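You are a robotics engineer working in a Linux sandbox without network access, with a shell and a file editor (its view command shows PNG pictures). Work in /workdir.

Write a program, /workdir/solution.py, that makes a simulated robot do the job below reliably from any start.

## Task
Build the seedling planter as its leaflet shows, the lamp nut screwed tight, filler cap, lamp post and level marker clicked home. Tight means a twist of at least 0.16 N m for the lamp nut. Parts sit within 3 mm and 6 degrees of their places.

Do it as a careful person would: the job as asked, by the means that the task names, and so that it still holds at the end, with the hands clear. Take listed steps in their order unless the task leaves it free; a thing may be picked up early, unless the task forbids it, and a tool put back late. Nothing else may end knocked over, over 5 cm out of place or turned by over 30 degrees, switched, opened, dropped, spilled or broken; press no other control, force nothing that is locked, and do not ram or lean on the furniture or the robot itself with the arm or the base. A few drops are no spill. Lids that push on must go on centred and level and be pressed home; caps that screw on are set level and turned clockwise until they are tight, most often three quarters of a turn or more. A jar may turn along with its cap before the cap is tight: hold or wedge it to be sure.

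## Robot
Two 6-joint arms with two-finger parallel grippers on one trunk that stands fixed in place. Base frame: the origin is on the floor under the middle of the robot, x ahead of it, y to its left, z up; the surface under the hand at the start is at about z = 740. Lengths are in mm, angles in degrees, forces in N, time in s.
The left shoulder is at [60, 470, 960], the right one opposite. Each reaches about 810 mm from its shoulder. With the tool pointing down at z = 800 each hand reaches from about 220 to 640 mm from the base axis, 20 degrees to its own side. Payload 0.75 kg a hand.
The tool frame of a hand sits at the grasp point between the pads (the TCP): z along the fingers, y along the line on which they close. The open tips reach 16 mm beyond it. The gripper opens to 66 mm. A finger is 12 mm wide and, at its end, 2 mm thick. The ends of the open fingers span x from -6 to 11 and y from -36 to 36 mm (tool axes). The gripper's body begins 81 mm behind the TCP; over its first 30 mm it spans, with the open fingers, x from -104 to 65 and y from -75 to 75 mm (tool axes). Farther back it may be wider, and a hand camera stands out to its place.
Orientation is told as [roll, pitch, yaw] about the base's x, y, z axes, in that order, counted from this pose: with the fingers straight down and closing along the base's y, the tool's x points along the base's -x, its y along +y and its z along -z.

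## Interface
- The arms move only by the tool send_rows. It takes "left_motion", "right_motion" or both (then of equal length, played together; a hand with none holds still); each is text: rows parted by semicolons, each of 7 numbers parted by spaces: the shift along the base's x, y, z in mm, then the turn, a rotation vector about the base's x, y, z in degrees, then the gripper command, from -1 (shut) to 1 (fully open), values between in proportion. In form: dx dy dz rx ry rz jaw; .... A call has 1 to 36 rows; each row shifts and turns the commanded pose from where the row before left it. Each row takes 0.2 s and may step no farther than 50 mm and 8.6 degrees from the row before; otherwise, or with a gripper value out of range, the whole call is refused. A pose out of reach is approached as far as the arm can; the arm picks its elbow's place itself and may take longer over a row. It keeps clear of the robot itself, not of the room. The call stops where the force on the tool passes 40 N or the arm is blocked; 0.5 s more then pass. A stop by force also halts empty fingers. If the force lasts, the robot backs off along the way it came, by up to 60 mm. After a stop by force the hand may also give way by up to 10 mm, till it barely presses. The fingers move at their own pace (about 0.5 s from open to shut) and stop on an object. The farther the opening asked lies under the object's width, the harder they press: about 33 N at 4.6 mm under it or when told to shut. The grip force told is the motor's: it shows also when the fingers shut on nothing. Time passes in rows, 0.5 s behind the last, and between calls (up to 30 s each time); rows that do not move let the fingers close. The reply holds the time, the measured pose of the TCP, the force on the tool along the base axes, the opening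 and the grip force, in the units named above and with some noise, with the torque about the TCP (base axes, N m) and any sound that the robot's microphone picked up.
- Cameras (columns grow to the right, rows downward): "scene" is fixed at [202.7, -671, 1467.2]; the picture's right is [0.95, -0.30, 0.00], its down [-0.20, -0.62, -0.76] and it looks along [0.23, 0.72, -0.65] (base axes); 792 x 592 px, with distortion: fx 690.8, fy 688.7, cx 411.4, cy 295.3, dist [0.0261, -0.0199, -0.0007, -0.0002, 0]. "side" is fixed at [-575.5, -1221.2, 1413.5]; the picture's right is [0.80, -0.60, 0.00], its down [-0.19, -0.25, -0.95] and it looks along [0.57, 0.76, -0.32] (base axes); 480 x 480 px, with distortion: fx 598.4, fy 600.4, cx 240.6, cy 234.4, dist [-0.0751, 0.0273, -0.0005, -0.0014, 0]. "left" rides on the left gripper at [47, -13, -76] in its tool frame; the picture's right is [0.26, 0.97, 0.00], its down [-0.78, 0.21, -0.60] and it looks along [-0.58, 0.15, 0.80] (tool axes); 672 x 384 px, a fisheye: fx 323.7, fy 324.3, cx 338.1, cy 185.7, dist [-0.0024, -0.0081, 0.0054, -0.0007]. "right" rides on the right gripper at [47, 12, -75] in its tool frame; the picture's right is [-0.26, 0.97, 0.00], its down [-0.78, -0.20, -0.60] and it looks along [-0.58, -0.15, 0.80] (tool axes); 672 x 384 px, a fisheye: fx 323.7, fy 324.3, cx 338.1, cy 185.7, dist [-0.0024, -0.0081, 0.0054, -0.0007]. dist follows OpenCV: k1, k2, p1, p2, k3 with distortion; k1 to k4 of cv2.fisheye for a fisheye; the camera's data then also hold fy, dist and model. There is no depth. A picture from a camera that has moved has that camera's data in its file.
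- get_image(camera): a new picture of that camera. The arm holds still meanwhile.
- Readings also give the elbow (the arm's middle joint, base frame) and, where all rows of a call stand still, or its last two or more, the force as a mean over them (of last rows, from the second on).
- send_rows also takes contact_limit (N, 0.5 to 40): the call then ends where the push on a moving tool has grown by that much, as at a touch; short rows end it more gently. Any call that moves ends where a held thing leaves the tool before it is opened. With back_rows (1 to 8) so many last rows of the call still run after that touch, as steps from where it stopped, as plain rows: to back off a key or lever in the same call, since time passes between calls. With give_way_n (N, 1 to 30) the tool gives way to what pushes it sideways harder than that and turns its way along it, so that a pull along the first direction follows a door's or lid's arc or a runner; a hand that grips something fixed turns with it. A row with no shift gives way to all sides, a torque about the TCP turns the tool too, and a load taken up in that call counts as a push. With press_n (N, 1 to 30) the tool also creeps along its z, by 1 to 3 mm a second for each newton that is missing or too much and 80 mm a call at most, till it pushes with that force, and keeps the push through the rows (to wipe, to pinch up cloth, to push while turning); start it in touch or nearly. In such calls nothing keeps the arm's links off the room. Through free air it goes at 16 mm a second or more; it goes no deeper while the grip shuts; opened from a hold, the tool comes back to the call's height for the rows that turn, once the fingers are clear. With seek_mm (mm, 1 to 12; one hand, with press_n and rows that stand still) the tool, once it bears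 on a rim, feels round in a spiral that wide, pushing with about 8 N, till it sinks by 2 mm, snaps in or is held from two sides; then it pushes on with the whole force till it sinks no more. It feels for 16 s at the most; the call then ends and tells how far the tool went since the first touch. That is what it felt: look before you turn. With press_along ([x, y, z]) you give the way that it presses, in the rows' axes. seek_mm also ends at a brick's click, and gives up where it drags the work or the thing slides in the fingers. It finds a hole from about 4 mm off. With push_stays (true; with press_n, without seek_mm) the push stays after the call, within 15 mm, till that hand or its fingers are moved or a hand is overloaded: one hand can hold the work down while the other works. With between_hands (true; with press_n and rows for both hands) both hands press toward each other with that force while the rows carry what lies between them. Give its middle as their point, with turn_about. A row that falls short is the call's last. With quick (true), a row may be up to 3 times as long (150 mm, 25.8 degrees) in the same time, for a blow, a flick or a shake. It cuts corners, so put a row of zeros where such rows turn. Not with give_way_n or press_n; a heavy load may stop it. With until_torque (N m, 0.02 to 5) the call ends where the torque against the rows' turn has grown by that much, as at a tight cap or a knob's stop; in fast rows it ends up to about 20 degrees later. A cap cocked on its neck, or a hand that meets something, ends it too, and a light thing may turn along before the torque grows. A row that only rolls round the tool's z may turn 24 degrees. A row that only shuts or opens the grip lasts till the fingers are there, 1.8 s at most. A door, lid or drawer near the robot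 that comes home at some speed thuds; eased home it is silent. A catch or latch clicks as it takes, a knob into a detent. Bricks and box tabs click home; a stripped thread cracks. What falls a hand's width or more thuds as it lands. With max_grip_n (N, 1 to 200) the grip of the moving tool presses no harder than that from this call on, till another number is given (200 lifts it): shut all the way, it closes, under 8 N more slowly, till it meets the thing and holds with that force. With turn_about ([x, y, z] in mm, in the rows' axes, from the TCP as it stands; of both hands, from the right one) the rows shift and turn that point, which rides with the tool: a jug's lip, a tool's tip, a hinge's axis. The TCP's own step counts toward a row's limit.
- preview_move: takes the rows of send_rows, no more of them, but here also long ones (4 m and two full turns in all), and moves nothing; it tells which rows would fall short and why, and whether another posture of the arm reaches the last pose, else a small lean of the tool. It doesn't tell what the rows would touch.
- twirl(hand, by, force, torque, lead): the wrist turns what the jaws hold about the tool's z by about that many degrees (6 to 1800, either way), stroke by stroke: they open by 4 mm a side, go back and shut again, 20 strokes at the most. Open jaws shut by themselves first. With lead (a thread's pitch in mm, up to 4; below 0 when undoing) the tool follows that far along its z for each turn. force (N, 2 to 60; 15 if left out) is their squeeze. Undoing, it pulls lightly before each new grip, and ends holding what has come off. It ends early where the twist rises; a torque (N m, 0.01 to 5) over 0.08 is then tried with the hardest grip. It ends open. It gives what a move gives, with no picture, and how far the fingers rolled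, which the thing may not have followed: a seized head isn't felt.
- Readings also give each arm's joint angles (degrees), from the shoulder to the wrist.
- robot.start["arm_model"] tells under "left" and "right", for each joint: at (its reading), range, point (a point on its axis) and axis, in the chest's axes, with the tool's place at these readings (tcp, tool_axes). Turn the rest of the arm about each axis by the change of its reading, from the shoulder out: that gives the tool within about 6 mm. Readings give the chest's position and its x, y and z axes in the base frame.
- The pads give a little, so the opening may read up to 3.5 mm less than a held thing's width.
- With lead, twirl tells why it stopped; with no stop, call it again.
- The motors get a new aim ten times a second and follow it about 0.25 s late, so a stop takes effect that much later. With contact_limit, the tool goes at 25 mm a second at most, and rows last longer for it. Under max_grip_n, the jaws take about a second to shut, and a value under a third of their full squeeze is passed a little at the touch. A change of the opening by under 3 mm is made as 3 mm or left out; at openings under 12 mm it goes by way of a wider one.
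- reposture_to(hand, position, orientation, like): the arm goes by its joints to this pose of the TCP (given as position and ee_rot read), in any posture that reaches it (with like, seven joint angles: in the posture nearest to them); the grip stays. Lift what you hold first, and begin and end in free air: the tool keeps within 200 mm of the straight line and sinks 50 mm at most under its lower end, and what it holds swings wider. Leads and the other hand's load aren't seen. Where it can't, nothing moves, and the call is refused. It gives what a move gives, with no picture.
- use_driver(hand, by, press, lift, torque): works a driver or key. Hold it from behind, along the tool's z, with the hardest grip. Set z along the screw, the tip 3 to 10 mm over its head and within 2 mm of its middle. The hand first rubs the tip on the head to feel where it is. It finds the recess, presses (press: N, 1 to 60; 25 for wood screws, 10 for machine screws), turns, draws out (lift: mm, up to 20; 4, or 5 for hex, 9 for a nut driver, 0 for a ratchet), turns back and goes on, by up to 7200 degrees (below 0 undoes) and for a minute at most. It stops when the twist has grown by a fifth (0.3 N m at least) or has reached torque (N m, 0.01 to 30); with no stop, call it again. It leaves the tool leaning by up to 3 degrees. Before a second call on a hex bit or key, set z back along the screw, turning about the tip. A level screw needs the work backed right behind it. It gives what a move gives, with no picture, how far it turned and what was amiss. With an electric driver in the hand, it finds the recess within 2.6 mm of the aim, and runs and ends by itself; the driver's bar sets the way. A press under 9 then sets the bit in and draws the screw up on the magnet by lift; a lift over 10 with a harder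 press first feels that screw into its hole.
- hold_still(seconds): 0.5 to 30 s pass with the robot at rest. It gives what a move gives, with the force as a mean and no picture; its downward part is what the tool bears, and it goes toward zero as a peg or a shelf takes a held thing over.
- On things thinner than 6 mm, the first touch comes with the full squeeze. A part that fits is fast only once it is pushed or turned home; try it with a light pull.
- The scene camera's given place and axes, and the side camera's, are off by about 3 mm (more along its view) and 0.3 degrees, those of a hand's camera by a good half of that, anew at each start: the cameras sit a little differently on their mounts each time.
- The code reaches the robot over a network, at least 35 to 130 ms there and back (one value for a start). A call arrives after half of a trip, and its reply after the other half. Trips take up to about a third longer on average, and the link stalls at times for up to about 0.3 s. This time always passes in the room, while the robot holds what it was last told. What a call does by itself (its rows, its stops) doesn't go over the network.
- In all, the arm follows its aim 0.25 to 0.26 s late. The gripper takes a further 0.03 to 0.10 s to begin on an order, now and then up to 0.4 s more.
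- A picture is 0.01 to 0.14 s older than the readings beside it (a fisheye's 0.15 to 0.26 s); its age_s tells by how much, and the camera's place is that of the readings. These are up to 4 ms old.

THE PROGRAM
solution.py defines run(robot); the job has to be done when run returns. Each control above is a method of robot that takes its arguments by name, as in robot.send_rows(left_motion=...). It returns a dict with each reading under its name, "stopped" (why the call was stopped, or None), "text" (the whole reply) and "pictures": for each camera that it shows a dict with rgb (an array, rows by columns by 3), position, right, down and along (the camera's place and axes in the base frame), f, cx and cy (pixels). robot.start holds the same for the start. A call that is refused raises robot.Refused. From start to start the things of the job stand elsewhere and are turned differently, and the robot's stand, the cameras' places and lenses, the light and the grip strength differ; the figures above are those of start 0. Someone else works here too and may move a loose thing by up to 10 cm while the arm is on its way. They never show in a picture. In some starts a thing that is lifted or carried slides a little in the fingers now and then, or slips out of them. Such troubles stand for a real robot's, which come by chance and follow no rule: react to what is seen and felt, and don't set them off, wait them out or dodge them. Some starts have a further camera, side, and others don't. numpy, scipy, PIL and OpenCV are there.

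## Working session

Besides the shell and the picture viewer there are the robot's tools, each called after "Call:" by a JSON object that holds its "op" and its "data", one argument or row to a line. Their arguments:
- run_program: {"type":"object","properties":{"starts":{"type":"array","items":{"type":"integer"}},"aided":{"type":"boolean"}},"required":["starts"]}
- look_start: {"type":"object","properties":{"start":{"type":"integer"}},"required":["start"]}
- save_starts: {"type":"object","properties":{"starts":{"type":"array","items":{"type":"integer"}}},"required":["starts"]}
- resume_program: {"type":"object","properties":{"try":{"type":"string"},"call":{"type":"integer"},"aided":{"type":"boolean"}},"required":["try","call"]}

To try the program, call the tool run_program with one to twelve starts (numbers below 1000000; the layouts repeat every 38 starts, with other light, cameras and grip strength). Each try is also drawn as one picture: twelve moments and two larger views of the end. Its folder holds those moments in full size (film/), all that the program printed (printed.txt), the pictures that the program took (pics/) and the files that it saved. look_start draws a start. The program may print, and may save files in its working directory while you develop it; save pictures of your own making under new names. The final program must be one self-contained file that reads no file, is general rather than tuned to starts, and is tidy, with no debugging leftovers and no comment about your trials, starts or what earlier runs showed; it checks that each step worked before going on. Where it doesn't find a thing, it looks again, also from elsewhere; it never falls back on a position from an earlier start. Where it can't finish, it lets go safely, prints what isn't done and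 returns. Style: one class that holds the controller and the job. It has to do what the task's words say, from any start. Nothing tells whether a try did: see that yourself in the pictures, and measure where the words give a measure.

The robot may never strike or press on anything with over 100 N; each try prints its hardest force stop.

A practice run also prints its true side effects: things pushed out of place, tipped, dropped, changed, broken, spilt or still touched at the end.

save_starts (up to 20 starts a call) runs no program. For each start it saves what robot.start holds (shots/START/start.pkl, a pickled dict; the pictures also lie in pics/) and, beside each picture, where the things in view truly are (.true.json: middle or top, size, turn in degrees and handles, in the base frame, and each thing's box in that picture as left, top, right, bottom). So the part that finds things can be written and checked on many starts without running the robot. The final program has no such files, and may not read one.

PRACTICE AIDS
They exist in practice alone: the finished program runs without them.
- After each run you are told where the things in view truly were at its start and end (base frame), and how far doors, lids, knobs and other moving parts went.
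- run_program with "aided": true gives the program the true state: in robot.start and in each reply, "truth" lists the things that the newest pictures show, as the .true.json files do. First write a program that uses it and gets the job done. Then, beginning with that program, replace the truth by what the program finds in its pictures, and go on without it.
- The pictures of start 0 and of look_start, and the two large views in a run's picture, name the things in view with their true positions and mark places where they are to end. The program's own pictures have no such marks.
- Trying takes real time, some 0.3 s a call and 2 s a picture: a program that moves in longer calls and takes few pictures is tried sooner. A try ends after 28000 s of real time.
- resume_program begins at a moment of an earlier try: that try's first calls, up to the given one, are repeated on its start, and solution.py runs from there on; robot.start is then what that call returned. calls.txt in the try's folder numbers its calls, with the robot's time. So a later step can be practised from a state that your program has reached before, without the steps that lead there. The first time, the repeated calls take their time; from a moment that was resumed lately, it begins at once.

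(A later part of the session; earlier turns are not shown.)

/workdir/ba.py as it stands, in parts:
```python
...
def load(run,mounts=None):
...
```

```bash
cd /workdir && cat models.py && cat kin.py && cat dev.py && cat solution.py
```

```text
from geo import *
D=dict(dz0=7,dz1=10.5,hx1=35,hx2=105,hy=-22,hr=17.4,sx=105,sy=30,sr=5.2,nx=-105,ny=30,nr=13.2,ni=10.2,nz=23,fx=26,fy=19.8,fw=6,fz=33.5,fb=1.5,dl=145,dw=59,
 pr0=13.5,pr1=17.5,pz1=32,pr2=20.2,pz2=41,pi=15,gr0=11.9,gr1=14.8,gz=49.5,
 tl=145,tw=59,tz=62,tb=1.7,tr=8,tb0=4,td=0.01,ti=4,tf=4,kx=19,ky=97,kz=62,kh=9.5,khy=79,
 qx=-38,qy=30,qa=20,qb=16,qw=2.5,qz=10,ox=105,oy=30,oo=19,oi=16,oz=10,
 ux=17,uy=13,uz=26,ub=1.5,ur=6,uh=50,ub2=1,lr=14,lz=16,ls=3.5,lh=85,lb=1,lb2=1,cr=17,cz=14,cb=1,mr=7,mz=14,mb=1,
 er=16,ez=14,eb=.5, wr0=23,wr1=22,wb=10,wz=41,
 hc=15,hi=9.5,hz=24,ha=11,haz=20,haz0=0,hb=100,hw=20,hl=120,hbz=16,hbb=2,
 ob=24,obz=28,ow=9,opz=210,oc=13,oc0=180,oc1=186,osr=3,osz=226)
def parts(D):
    d=Bag(**D);P={}
    P['deck']=[block('white',(d.dl,d.dw),(d.dz0,d.dz1)),block('white',(d.fx,d.fw),(d.dz1-3,d.fz),(0,d.fy),d.fb),rod('white',d.nr,(d.dz1-1,d.nz),(d.nx,d.ny)),rod(None,d.ni,(d.dz0,d.nz),(d.nx,d.ny)),
       rod(None,d.sr,(d.dz0,d.dz1),(d.sx,d.sy))]+[rod(None,d.hr,(d.dz0,d.dz1),(x,d.hy)) for x in(-d.hx2,-d.hx1,d.hx1,d.hx2)]
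    P['pot']=[lathe('black',[(d.pr0,0),(d.pr1,d.pz1)]),rod('black',d.pr2,(d.pz1,d.pz2),bevel=.3),lathe(None,[(12,3),(d.pi,d.pz2)])]
    P['plug']=[lathe('brown',[(d.gr0,0),(d.gr1,d.gz)])]
    core=(d.tl-d.tr,d.tw-d.tr)
    P['trough']=[lathe('green',[(d.tr-d.td,0,d.tb0),(d.tr,d.tz,d.tb)],core=core),block('green',(d.kx,(d.ky-57)/2),(0,d.kz),(0,(d.ky+57)/2)),lathe(None,[(d.tr-d.ti,d.tf),(d.tr-d.ti,d.tz,d.tb)],core=core),block(None,(d.kh,d.kh),(20,d.kz),(0,d.khy)),
       block('black',(d.qa,d.qb),(d.tf,d.qz),(d.qx,d.qy)),block(None,(d.qa-d.qw,d.qb-d.qw),(d.tf,d.qz),(d.qx,d.qy)),
       rod('black',d.oo,(d.tf,d.oz),(d.ox,d.oy)),rod(None,d.oi,(d.tf,d.oz),(d.ox,d.oy))]
    P['pump']=[block('black',(d.ux,d.uy),(0,d.uz),bevel=d.ub),rod('blue',d.ur,(d.uz,d.uh),bevel=d.ub2)]
    P['float']=[rod('white',d.lr,(0,d.lz),bevel=d.lb),rod('white',d.ls,(d.lz,d.lh),bevel=d.lb2)]
    P['cap']=[rod('blue',d.cr,(0,d.cz),bevel=d.cb)]
    P['marker']=[rod('red',d.mr,(0,d.mz),bevel=d.mb)]
    P['nut']=[rod('black',d.er,(0,d.ez),bevel=d.eb)]
    P['dome']=[lathe('clear',[(d.wr0,0),(d.wr1,d.wz,d.wb)])]
    P['head']=[block('white',(d.ha,d.hb/2-10),(d.haz0,d.haz),(0,-d.hb/2)),block('white',(d.hc,d.hc),(0,d.hz)),block(None,(d.hi,d.hi),(0,d.hz)),block('white',(d.hl,d.hw),(0,d.hbz),(0,-d.hb),d.hbb)]
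    P['post']=[block('wood',(d.ob,d.ob),(0,d.obz)),block('steel',(d.ow,d.ow),(5,d.opz)),block('black',(d.oc,d.oc),(d.oc0,d.oc1)),rod('steel',d.osr,(d.opz-1,d.osz))]
    return P
def mk(k,p): return shape(*p,above={'deck':9}.get(k,-1))
def build(D): return {k:mk(k,p) for k,p in parts(D).items()}
import numpy as np
from scipy.spatial.transform import Rotation as Rot
R0=np.diag([-1.,1,-1])
J=[0,1,3,4,5,6]
def rv(v):
    v=np.asarray(v,float);t=np.linalg.norm(v)
    if t<1e-12: return np.eye(3)
    k=v/t;K=np.array([[0,-k[2],k[1]],[k[2],0,-k[0]],[-k[1],k[0],0]])
    return np.eye(3)+np.sin(t)*K+(1-np.cos(t))*K@K
def lg(R): return Rot.from_matrix(R).as_rotvec()
def eul(e): return Rot.from_euler('xyz',e,degrees=True).as_matrix()@R0
class Arm:
    def __init__(s,m,chest=(0,0,960)):
        s.at=np.array(m['at'])[J];s.pt=np.array(m['point'])[J]+chest;s.ax=np.array(m['axis'])[J];s.ax/=np.linalg.norm(s.ax,axis=1)[:,None]
        s.tcp=np.array(m['tcp'])+chest;u,_,v=np.linalg.svd(np.array(m['tool_axes']).T);s.R=u@v;s.rng=np.array(m['range'])[J]
    def fk(s,q,full=False):
        R=np.eye(3);t=np.zeros(3);P=[];A=[]
        for i in range(6):
            P.append(R@s.pt[i]+t);A.append(R@s.ax[i])
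            r=rv(s.ax[i]*np.radians(q[i]-s.at[i]))
            t=t+R@(s.pt[i]-r@s.pt[i]);R=R@r
        p=R@s.tcp+t
        if full: return p,R@s.R,np.array(P),np.array(A)
        return p,R@s.R
    def jac(s,q):
        p,R,P,A=s.fk(q,True)
        return np.vstack([np.cross(A,p-P).T,A.T])
    def ik(s,p,R,q):
        q=np.array(q,float)
        for i in range(50):
            p0,R0_=s.fk(q);e=np.r_[p-p0,200*lg(R@R0_.T)]
            if np.linalg.norm(e)<1e-3: break
            Jm=s.jac(q)*np.array([1,1,1,200,200,200])[:,None]
            d=np.degrees(np.linalg.solve(Jm.T@Jm+1*np.eye(6),Jm.T@e));q+=d*min(1,15/abs(d).max())
        return q,np.linalg.norm(e)
import sys;sys.path.insert(0,'/workdir')
from kin import *
import pickle
class Dev:
    def __init__(s,robot):
        s.robot=robot;s.r=robot.start;s.log=[dict(tag='start',r=robot.start)]
        s.A={h:Arm(robot.start['arm_model'][h]) for h in('left','right')}
        s.cmd={h:(np.array(robot.start[h+'_position']),eul(robot.start[h+'_ee_rot'])) for h in s.A}
        s.jaw={h:1 for h in s.A}
    def q(s,h): return np.array(s.r[h+'_joint angles'])[J]
    def go(s,h,p,R,jaw=None,n=None,hold=0,speed=35,**kw):
        if jaw is not None: s.jaw[h]=jaw
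        p0,R0_=s.cmd[h];d=np.round(np.array(p)-p0,3);w=np.degrees(lg(R@R0_.T))
        n=n or int(max(np.linalg.norm(d)/speed,np.linalg.norm(w)/8))+1
        rows=[list(d/n)+list(w/n)+[s.jaw[h]]]*n+[[0]*6+[s.jaw[h]]]*hold
        s.r=r=s.robot.send_rows(**{h+'_motion':';'.join(' '.join('%.4f'%v for v in w) for w in rows)},**kw)
        s.cmd[h]=(np.array(p,float),R)
        s.log.append(dict(tag='go',h=h,cmd=s.cmd[h],r=r))
        if r['stopped']: print('STOP',h,p,r['stopped'],r[h+'_position'],r[h+'_ee_rot'])
        return r
    def goq(s,h,q,**kw): return s.go(h,*s.A[h].fk(q),**kw)
    def pic(s,c):
        r=s.robot.get_image(camera=c);s.log.append(dict(tag='pic',h=c,pic=r['pictures'][c],r=s.r));return r
    def save(s): pickle.dump(s.log,open('log.pkl','wb'))
def ypose(yaw,tilt=0,roll=0): return rv([0,0,np.radians(yaw)])@rv([0,-np.radians(tilt),0])@rv([np.radians(roll),0,0])@R0
import sys;sys.path.insert(0,'/workdir')
from dev import *
def run(robot):
    d=Dev(robot)
    def look(h,t,dist,yaw,tilt=0,ahead=20):
        R=ypose(yaw,tilt);f=np.array([np.cos(np.radians(yaw)),np.sin(np.radians(yaw)),0])
        a=np.radians(tilt+ahead);cam=np.array(t,float)-dist*(f*np.sin(a)-np.array([0,0,np.cos(a)]));p=cam-R@[47,0,-76]
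        qq,e=d.A[h].ik(p,R,d.q(h))
        if e>.1 or qq[2]<22: print('skip',t,yaw,tilt,p);return
        if np.linalg.norm(p-d.cmd[h][0])>60 and min(p[2],d.cmd[h][0][2])<870:
            d.go(h,np.r_[d.cmd[h][0][:2],max(880,d.cmd[h][0][2])],d.cmd[h][1]);d.go(h,np.r_[p[:2],max(880,p[2])],R)
        d.go(h,p,R,hold=1);d.pic(h);print(len([l for l in d.log if l['tag']=='pic'])-1,h,t,yaw,tilt,p.round())
    d.go('right',[300,-300,1000],ypose(0))
    h='left'
    look(h,(570,80,760),230,-40,10);look(h,(570,36,760),230,-40,25);look(h,(600,-60,750),260,-50,25);look(h,(650,30,800),200,-35,30,25)
    look(h,(570,100,760),230,-90,0);look(h,(540,100,760),260,0,15)
    look(h,(397,163,760),150,-40,0);look(h,(397,163,760),170,-100,15,30);look(h,(397,163,760),170,30,0,35);look(h,(413,79,770),200,-40,20,35);look(h,(413,79,770),190,-90,0,25)
    look(h,(405,10,750),160,-10,10,30);look(h,(405,10,750),200,-100,20,35)
    look(h,(548,278,750),230,-30,35,35);look(h,(548,278,750),230,30,25,40)
    d.go(h,[300,300,1000],ypose(0))
    h='right'
    look(h,(570,-60,760),230,40,15);look(h,(570,0,760),260,45,25);look(h,(640,20,800),240,45,30,25)
    look(h,(430,-100,750),150,40,0);look(h,(400,-150,750),150,0,20,35);look(h,(380,-150,750),150,60,0,20);look(h,(430,-100,750),160,80,20,35)
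    look(h,(540,-170,750),230,0,0);look(h,(540,-170,750),230,80,0);look(h,(540,-200,750),230,80,25,35);look(h,(550,-260,750),150,30,0,15);look(h,(550,-260,750),160,0,20,35);look(h,(550,-230,750),200,-60,0,30)
    look(h,(416,-371,760),150,0,0,15);look(h,(416,-371,760),150,0,15,35);look(h,(567,-377,760),160,10,35,35);look(h,(338,-269,760),140,60,0,25)
    look(h,(690,-290,830),200,15,35,35);look(h,(690,-290,900),170,15,35,35);look(h,(690,-290,860),220,45,25,35);look(h,(690,-290,860),220,-10,25,35);look(h,(690,-290,900),220,15,15,20)
    d.pic('scene')
    d.save()
```

View /workdir/start0/pics/000_scene.png

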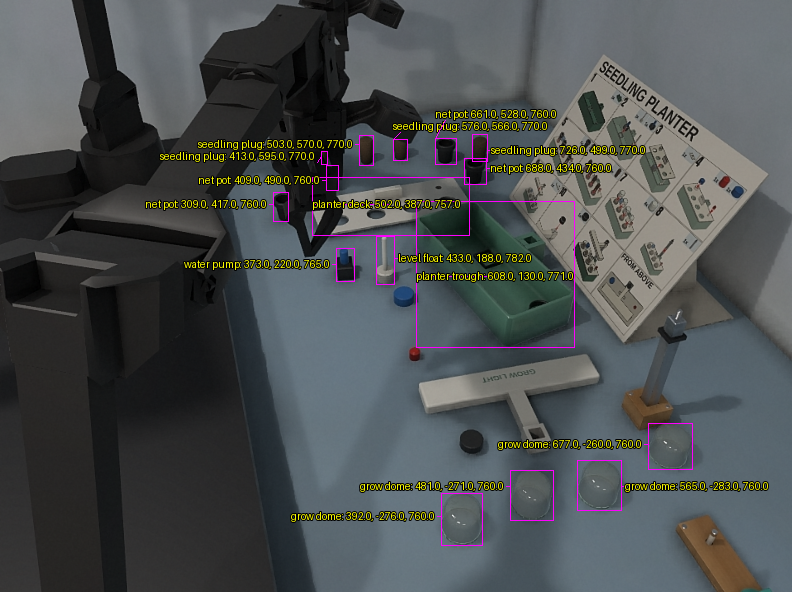

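```bash
cd /workdir && cat ba.py && cat v/fing.py && cat v/m.py && ls runs runs/006_start1 | head -40 && python -c "
import pickle
D=pickle.load(open('v/c4.pkl','rb'))
D=D if isinstance(D,dict) else D[0]
print({k:round(float(v),1) for k,v in D.items()} if 'dz0' in D else D.keys())"
```

```text
"""offline bundle adjustment of dims, thing poses and camera poses"""
import sys;sys.path.insert(0,'/workdir')
from geo import *
import pickle,kin
np.set_printoptions(precision=2,suppress=True,linewidth=220)
def profiles(pic,uv,n,S):
    s=np.arange(-S-1,S+1.01,.5);t=np.c_[-n[:,1],n[:,0]];pr=0
    for k in(-1.2,0,1.2):
        g=(uv[:,None]+k*t[:,None]+s[None,:,None]*n[:,None]).astype(np.float32)
        pr=pr+cv2.remap(pic.smooth,g[...,0],g[...,1],cv2.INTER_CUBIC,borderMode=cv2.BORDER_REPLICATE)/3
    return s[2:-2],(pr[:,4:]-pr[:,:-4])/2,pr[:,2:-2]
def measure(pic,e,S,thr=1.5):
    if len(e.uv)==0: return np.zeros(0),np.zeros(0)
    s,g,pr=profiles(pic,e.uv,e.normal,S)
    m=np.sqrt((g**2).mean(2)+3*(g-g.mean(2,keepdims=True)).var(2))
    pk=(m[:,1:-1]>=m[:,:-2])&(m[:,1:-1]>m[:,2:])
    sc=pk*np.minimum(m[:,1:-1],12)**.7*np.exp(-.5*(s[1:-1]/(.6*S))**2)
    lum=g.mean(2)[:,1:-1]
    sc*=np.where((e.border&(e.colour=='white'))[:,None]&(lum>0)|(e.border&(e.colour=='black'))[:,None]&(lum<0),.3,1)
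    j=sc.argmax(1)+1;a=np.arange(len(j));y0,y1,y2=m[a,j-1],m[a,j],m[a,j+1]
    o=s[j]+.5*np.clip(.5*(y0-y2)/(y0-2*y1+y2-1e-9),-1,1)
    return o,(sc.max(1)>0)*(y1>thr)*np.minimum(y1/8,1)*np.where(e.outline,1,.6)
def draw(pic,cam,things,scale=2,gamma=.7,crop=None):
    im=cv2.resize((255*(pic.rgb[:,:,::-1]/255.)**gamma).astype(np.uint8),None,fx=scale,fy=scale,interpolation=cv2.INTER_CUBIC)
    for i,(m,T) in enumerate(things):
        e=visible_edges(pic,cam,m,T,[t for k,t in enumerate(things) if k!=i])
        for u,b in zip((e.uv+.5)*scale-.5,e.border): cv2.circle(im,tuple(int(round(a)) for a in u),1,(0,0,255) if b else (0,255,255),-1)
    if crop: im=im[crop[1]*scale:crop[3]*scale,crop[0]*scale:crop[2]*scale]
    return im
def coarse(pic,cam,things,R=40):
    g=cv2.GaussianBlur(np.log(pic.smooth+20),(0,0),1.5);gx=cv2.Sobel(g,-1,1,0)/8;gy=cv2.Sobel(g,-1,0,1)/8
    O=np.stack([cv2.GaussianBlur(np.minimum(np.sqrt(((gx*np.cos(a)+gy*np.sin(a))**2).mean(2)),.04)*pic.free,(0,0),1.5).astype(np.float32) for a in np.arange(8)*np.pi/8])
    es=[(visible_edges(pic,cam,m,T),T) for m,T in things];P=np.vstack([apply(T,e.P[e.border]) for e,T in es]);n=np.vstack([e.normal[e.border] for e,T in es])
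    if len(P)<20: return cam
    k=np.round(np.arctan2(n[:,1],n[:,0])/np.pi*8).astype(int)%8
    rng=np.random.default_rng(0);sel=rng.permutation(len(P))[:300];P,k=P[sel],k[sel]
    uv=project(pic,apply(inverse(cam),P));Jm=np.stack([(project(pic,apply(inverse(cam@nudge(d*1e-4)),P))-uv)/1e-4 for d in np.eye(6)],-1)
    mu=np.zeros(6);C=np.diag((np.array([4,4,4,.03,.03,.03])*R/40)**2)
    for it in range(7):
        X=rng.multivariate_normal(mu,C,2000);U=(uv+np.einsum('nij,sj->sni',Jm,X)).round().astype(int)
        sc=O[k,U[...,1].clip(0,O.shape[1]-1),U[...,0].clip(0,O.shape[2]-1)].sum(1);el=X[np.argsort(-sc)[:40]];mu=el.mean(0);C=np.cov(el.T)*1.3+C*.05
    return cam@nudge(mu)
def load(run,mounts=None):
    log=pickle.load(open(run+'/log.pkl','rb'));out=[]
    for l in log:
        if l['tag']=='pic':
            p=picture(l['pic']);p.h=l['h'];p.r=l['r'];p.cam=p.told.copy()
            if p.h in MOUNTS:
                p.mount=MOUNTS[p.h]@nudge(mounts[p.h]);mask_fingers(p,p.mount,l['r'][p.h+'_finger_gap'])
            develop(p,table_colour(p,p.free) if table_colour(p,p.free) is not None else (100,120,135));out.append(p)
    return log,out
def same(p,q): return all(np.array_equal(a.profile,b.profile) and np.array_equal(a.at,b.at) and np.array_equal(a.core,b.core) for a,b in zip(p,q))
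def bundle(pics,D,things,free,schedule=(6,4,3,2,2),camsig=(20,.1),verbose=True,thr=1.5,pred=None,TH=None,thsig=None):
    """things: list of Bag(kind,T,sig(6)); free: dict dim->sigma; pred(p,th) camera prior"""
    import models
    names=list(free);D0=dict(D);T0=[t.T.copy() for t in things];hs=list(TH) if TH else [];nk=len(thsig) if TH else 0
    for S in schedule:
        PP=models.parts(D);M=models.build(D);nd=len(names);nt=6*len(things);N=nd+nt+6*len(pics)+nk*len(hs);H=np.zeros((N,N));b=np.zeros(N)
        Md=[]
        for nme in names:
            md={}
            for eps in(.02,-.02,.001,-.001):
                for k,p in models.parts({**D,nme:D[nme]+eps}).items():
                    if k not in md and not same(p,PP[k]):
                        m=models.mk(k,p)
                        if m.P.shape==M[k].P.shape and m.flanks.shape==M[k].flanks.shape: md[k]=(m,eps)
            Md.append(md)
        stat={}
        for ip,p in enumerate(pics):
            p.n=0
            for it,t in enumerate(things):
                if getattr(t,'pics',None) is not None and p.i not in t.pics: continue
                if np.linalg.norm(t.T[:3,3]-p.cam[:3,3])>480: continue
                e=visible_edges(p,p.cam,M[t.kind],t.T,[(M[o.kind],o.T) for o in things if o is not t and np.linalg.norm(o.T[:3,3]-t.T[:3,3])<330])
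                if len(e.uv)<3: continue
                o,w=find_edges(p,e,S);A=inverse(p.cam)@t.T
                f=lambda A,P:((project(p,apply(A,P))-e.uv)*e.normal).sum(1)
                eye=apply(inverse(t.T),p.cam[:3,3]);cols=[];idx=[]
                for k in range(nd):
                    if t.kind in Md[k]: m,eps=Md[k][t.kind];cols.append(np.clip(f(A,contour(m,eye).P[e.index])/eps,-20,20));idx.append(k)
                for k,d in enumerate(np.eye(6)*1e-4):
                    cols.append(f(A@nudge(d),e.P)/1e-4);idx.append(nd+6*it+k)
                    cols.append(f(inverse(nudge(d))@A,e.P)/1e-4);idx.append(nd+nt+6*ip+k)
                Jm=np.array(cols).T;ww=w/(1+(o/(S/3))**2)**2/max(.4,S/5)**2
                H[np.ix_(idx,idx)]+=Jm.T@(Jm*ww[:,None]);b[idx]+=Jm.T@(ww*o);stat.setdefault(t.kind,[]).append(o[w>0]);p.n+=((abs(o)<.7)&(w>0)).sum()
        for k,nme in enumerate(names): H[k,k]+=1/free[nme]**2;b[k]+=(D0[nme]-D[nme])/free[nme]**2
        lg6=lambda E:np.r_[E[:3,3],rotvec(E[:3,:3])]
        for it,t in enumerate(things):
            s=slice(nd+6*it,nd+6*it+6);H[s,s]+=np.diag(1/np.array(t.sig)**2);b[s]+=lg6(inverse(t.T)@getattr(t,'T0',T0[it]))/np.array(t.sig)**2
        k0=nd+nt+6*len(pics)
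        for ip,p in enumerate(pics):
            idx=list(range(nd+nt+6*ip,nd+nt+6*ip+6));sg=np.repeat(camsig,3);Jm=np.eye(6)
            pr=pred(p,TH[p.h]) if TH else getattr(p,'prior',p.told);r=lg6(inverse(p.cam)@pr);p.res=r
            if TH:
                j=k0+nk*hs.index(p.h);idx+=list(range(j,j+nk));Jm=np.c_[Jm,-np.array([lg6(inverse(pr)@pred(p,TH[p.h]+d))/1e-3 for d in np.eye(nk)*1e-3]).T]
            H[np.ix_(idx,idx)]+=Jm.T@(Jm/sg[:,None]**2);b[idx]+=Jm.T@(r/sg**2)
        for i,h in enumerate(hs):
            s=slice(k0+nk*i,k0+nk*i+nk);H[s,s]+=np.diag(1/thsig**2);b[s]-=TH[h]/thsig**2
        C=np.linalg.inv(H);x=C@b
        for k,nme in enumerate(names): D[nme]+=x[k]
        for it,t in enumerate(things): t.T=t.T@nudge(x[nd+6*it:nd+6*it+6])
        for ip,p in enumerate(pics): s=slice(nd+nt+6*ip,nd+nt+6*ip+6);p.cam=p.cam@nudge(x[s]);p.cov=C[s,s]
        for i,h in enumerate(hs): TH[h]=TH[h]+x[k0+nk*i:k0+nk*i+nk]
    if verbose:
        print({k:round(float(np.median(abs(np.concatenate(v)))),2) for k,v in stat.items()})
        print(', '.join('%s=%.2f'%(n,D[n])+('(%.2f)'%C[k,k]**.5 if C[k,k]>.01 else '') for k,n in enumerate(names)))
import sys;sys.path.insert(0,'/workdir')
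from vis import *
from kin import *
import pickle
from scipy.optimize import least_squares
from scipy.sparse import lil_matrix
np.set_printoptions(precision=2,suppress=True,linewidth=200)
CL=np.array([[0.256,-0.7758,-0.5767,47.23],[0.9667,0.2054,0.1527,-12.4],[0,-0.5966,0.8025,-75.65],[0,0,0,1]])
u,_,v=np.linalg.svd(CL[:3,:3]);CL[:3,:3]=u@v
CR=np.diag([1,-1,1,1.])@CL@np.diag([-1,1,1,1.]);MO={'left':CL,'right':CR}
data=[]
for i in range(38):
    d=pickle.load(open(f'shots/{i}/start.pkl','rb'))
    for k,h in enumerate(MO): data.append((2*i+k,h,d[h+'_finger_gap'],Pic(d['pictures'][h])))
for run,st in [a.split(':') for a in sys.argv[1:]]:
  log=pickle.load(open(run+'/log.pkl','rb'))
  for l in log:
    if l['tag']=='pic' and l['h'] in MO and l['r'][l['h']+'_finger_gap']<60: data.append((2*int(st)+(l['h']=='right'),l['h'],l['r'][l['h']+'_finger_gap'],Pic(l['pic'])))
# lines: endpoints (x,yout,z); outward 2d hint point inside the finger
L=np.array([[[-1,.3,15],[-18,5,-45]],[[10,2,15],[20,20,-35]],[[10,.5,16],[-1,.5,16]]],float)
SG=np.array([[[10,10,.01],[10,10,.01]],[[10,10,.01],[10,10,.01]],[[.01,2,2],[.01,2,2]]])
ts=[np.linspace(.04,.9,30),np.linspace(.05,.75,24),np.linspace(.2,.8,8)]
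def pts(L,gap):
    P=np.vstack([l[0]+t[:,None]*(l[1]-l[0]) for l,t in zip(L,ts)]);T=np.vstack([np.tile((l[1]-l[0])/np.linalg.norm(l[1]-l[0]),(len(t),1)) for l,t in zip(L,ts)])
    P=P+[0,gap/2,0];return np.vstack([P,P*[1,-1,1]]),np.vstack([T,T*[1,-1,1]])
X=np.zeros((76,6))
for it,S in enumerate([14,10,6,3,2,2]):
    obs=[]
    for k,h,gap,p in data:
        Ti=inv(MO[h]@step(X[k]));P,T=pts(L,gap);uv=p.proj(app(Ti,P));t=p.proj(app(Ti,P+.1*T))-uv;t/=np.linalg.norm(t,axis=1)[:,None];n=np.c_[-t[:,1],t[:,0]]
        c=np.array([4.,2,0])+[0,gap/2,0];cin=p.proj(app(Ti,np.repeat([c,c*[1,-1,1]],len(P)//2,0)));n*=np.sign(((uv-cin)*n).sum(1))[:,None]
        s=np.arange(-S-1,S+1.01,.25);g=(uv[:,None]+s[None,:,None]*n[:,None]).astype(np.float32)
        pr=cv2.remap(p.im.mean(2),g[...,0],g[...,1],cv2.INTER_CUBIC);gr=pr[:,8:]-pr[:,:-8];s=s[4:-4]
        j=gr.argmax(1).clip(1,len(s)-2);a=np.arange(len(j));y0,y1,y2=gr[a,j-1],gr[a,j],gr[a,j+1]
        o=s[j]+.25*np.clip(.5*(y0-y2)/(y0-2*y1+y2-1e-9),-1,1);ok=(y1>14)&(uv[:,1]<378)
        if gap<20: ok&=np.tile(np.r_[np.zeros(30),np.ones(24),np.zeros(8)],2)>0
        obs.append((uv+o[:,None]*n,n,ok*(1 if gap>60 else 2)))
    def res(z):
        l=z[:18].reshape(3,2,3);x=z[18:].reshape(76,6);r=[]
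        for (k,h,gap,p),(uv,n,ok) in zip(data,obs):
            r.append(((p.proj(app(inv(MO[h]@step(x[k])),pts(l,gap)[0]))-uv)*n).sum(1)*ok/.5)
        return np.concatenate(r+[(x/[1.5,1.5,2,.004,.004,.004]).ravel(),((l-L)/SG).ravel()])
    z=np.r_[L.ravel(),X.ravel()];N=len(obs[0][0]);sp=lil_matrix((len(data)*N+456+18,len(z)))
    sp[:,:18]=1
    for i,dd in enumerate(data): sp[i*N:(i+1)*N,18+6*dd[0]:24+6*dd[0]]=1
    for i in range(456): sp[len(data)*N+i,18+i]=1
    from scipy.optimize._numdiff import approx_derivative
    for _ in range(4):
        r=res(z);Jm=approx_derivative(res,z,method='2-point',sparsity=sp).tocsr();w=np.ones(len(r));w[:len(data)*N]=1/(1+(r[:len(data)*N]/(S/2+.5))**2)**2
        Jw=Jm.multiply(w[:,None]).tocsr();z=z-np.linalg.solve((Jm.T@Jw).toarray(),Jw.T@r)
    L=z[:18].reshape(3,2,3);X=z[18:].reshape(76,6)
    rr=res(z)[:len(data)*N]*.5;print(S,np.median(abs(rr[rr!=0])),L.ravel())
print(X.mean(0),X.std(0)[:3],np.degrees(X.std(0)[3:]),X[2],X[3])
np.save('v/mounts.npy',X)
rr=rr.reshape(len(data),N);print(np.array([np.median(c[c!=0]) if c.any() else 0 for c in rr[:76:2].T]))

ims=[]
for k,h,gap,p in [data[0],data[5],data[-3],data[-1]]:
    im=cv2.resize((255*(p.rgb[:,:,::-1]/255.)**.6).astype(np.uint8)[40:,80:560],None,fx=1.5,fy=1.5)
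    for u in (p.proj(app(inv(MO[h]@step(X[k])),pts(L,gap)[0]))-[80,40]+.5)*1.5: cv2.circle(im,tuple(int(a) for a in u),1,(0,0,255),-1)
    ims.append(im)
cv2.imwrite('v/a.jpg',np.vstack([np.hstack(ims[:2]),np.hstack(ims[2:])]))
import sys,cv2,numpy as np
def montage(files,out,cols=2,scale=1,gamma=1.0):
    ims=[]
    for f in files:
        im=cv2.imread(f) if isinstance(f,str) else f
        if scale!=1: im=cv2.resize(im,None,fx=scale,fy=scale,interpolation=cv2.INTER_CUBIC if scale>1 else cv2.INTER_AREA)
        if gamma!=1: im=(255*(im/255.)**gamma).astype(np.uint8)
        if isinstance(f,str): cv2.putText(im,f.split('/')[-1][:-4],(5,15),0,.5,(0,255,255),1)
        ims.append(im)
    h=max(i.shape[0] for i in ims);w=max(i.shape[1] for i in ims)
    ims=[cv2.copyMakeBorder(i,0,h-i.shape[0],0,w-i.shape[1],0) for i in ims]
    while len(ims)%cols: ims.append(np.zeros_like(ims[0]))
    cv2.imwrite(out,np.vstack([np.hstack(ims[i:i+cols]) for i in range(0,len(ims),cols)]))
if __name__=='__main__':
    montage(sys.argv[5:],sys.argv[1],int(sys.argv[2]),float(sys.argv[3]),float(sys.argv[4]))
runs:
003_start1
004_start1
005_start1
006_start1

runs/006_start1:
calls.txt
film
film.png
log.pkl
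pics
printed.txt
solution.pyTraceback (most recent call last):
  File "<string>", line 5, in <module>
    print({k:round(float(v),1) for k,v in D.items()} if 'dz0' in D else D.keys())
                                                                        ^^^^^^
AttributeError: 'list' object has no attribute 'keys'
```

```bash
cd /workdir && ls runs/006_start1/pics | head -5 && python v/m.py v/a.png 3 0.7 0.8 $(ls runs/006_start1/pics/*.png | sed -n '2p;5p;9p;14p;18p;21p;24p;29p;33p')
```

```text
000_left.json
000_left.png
000_right.json
000_right.png
000_scene.json
```

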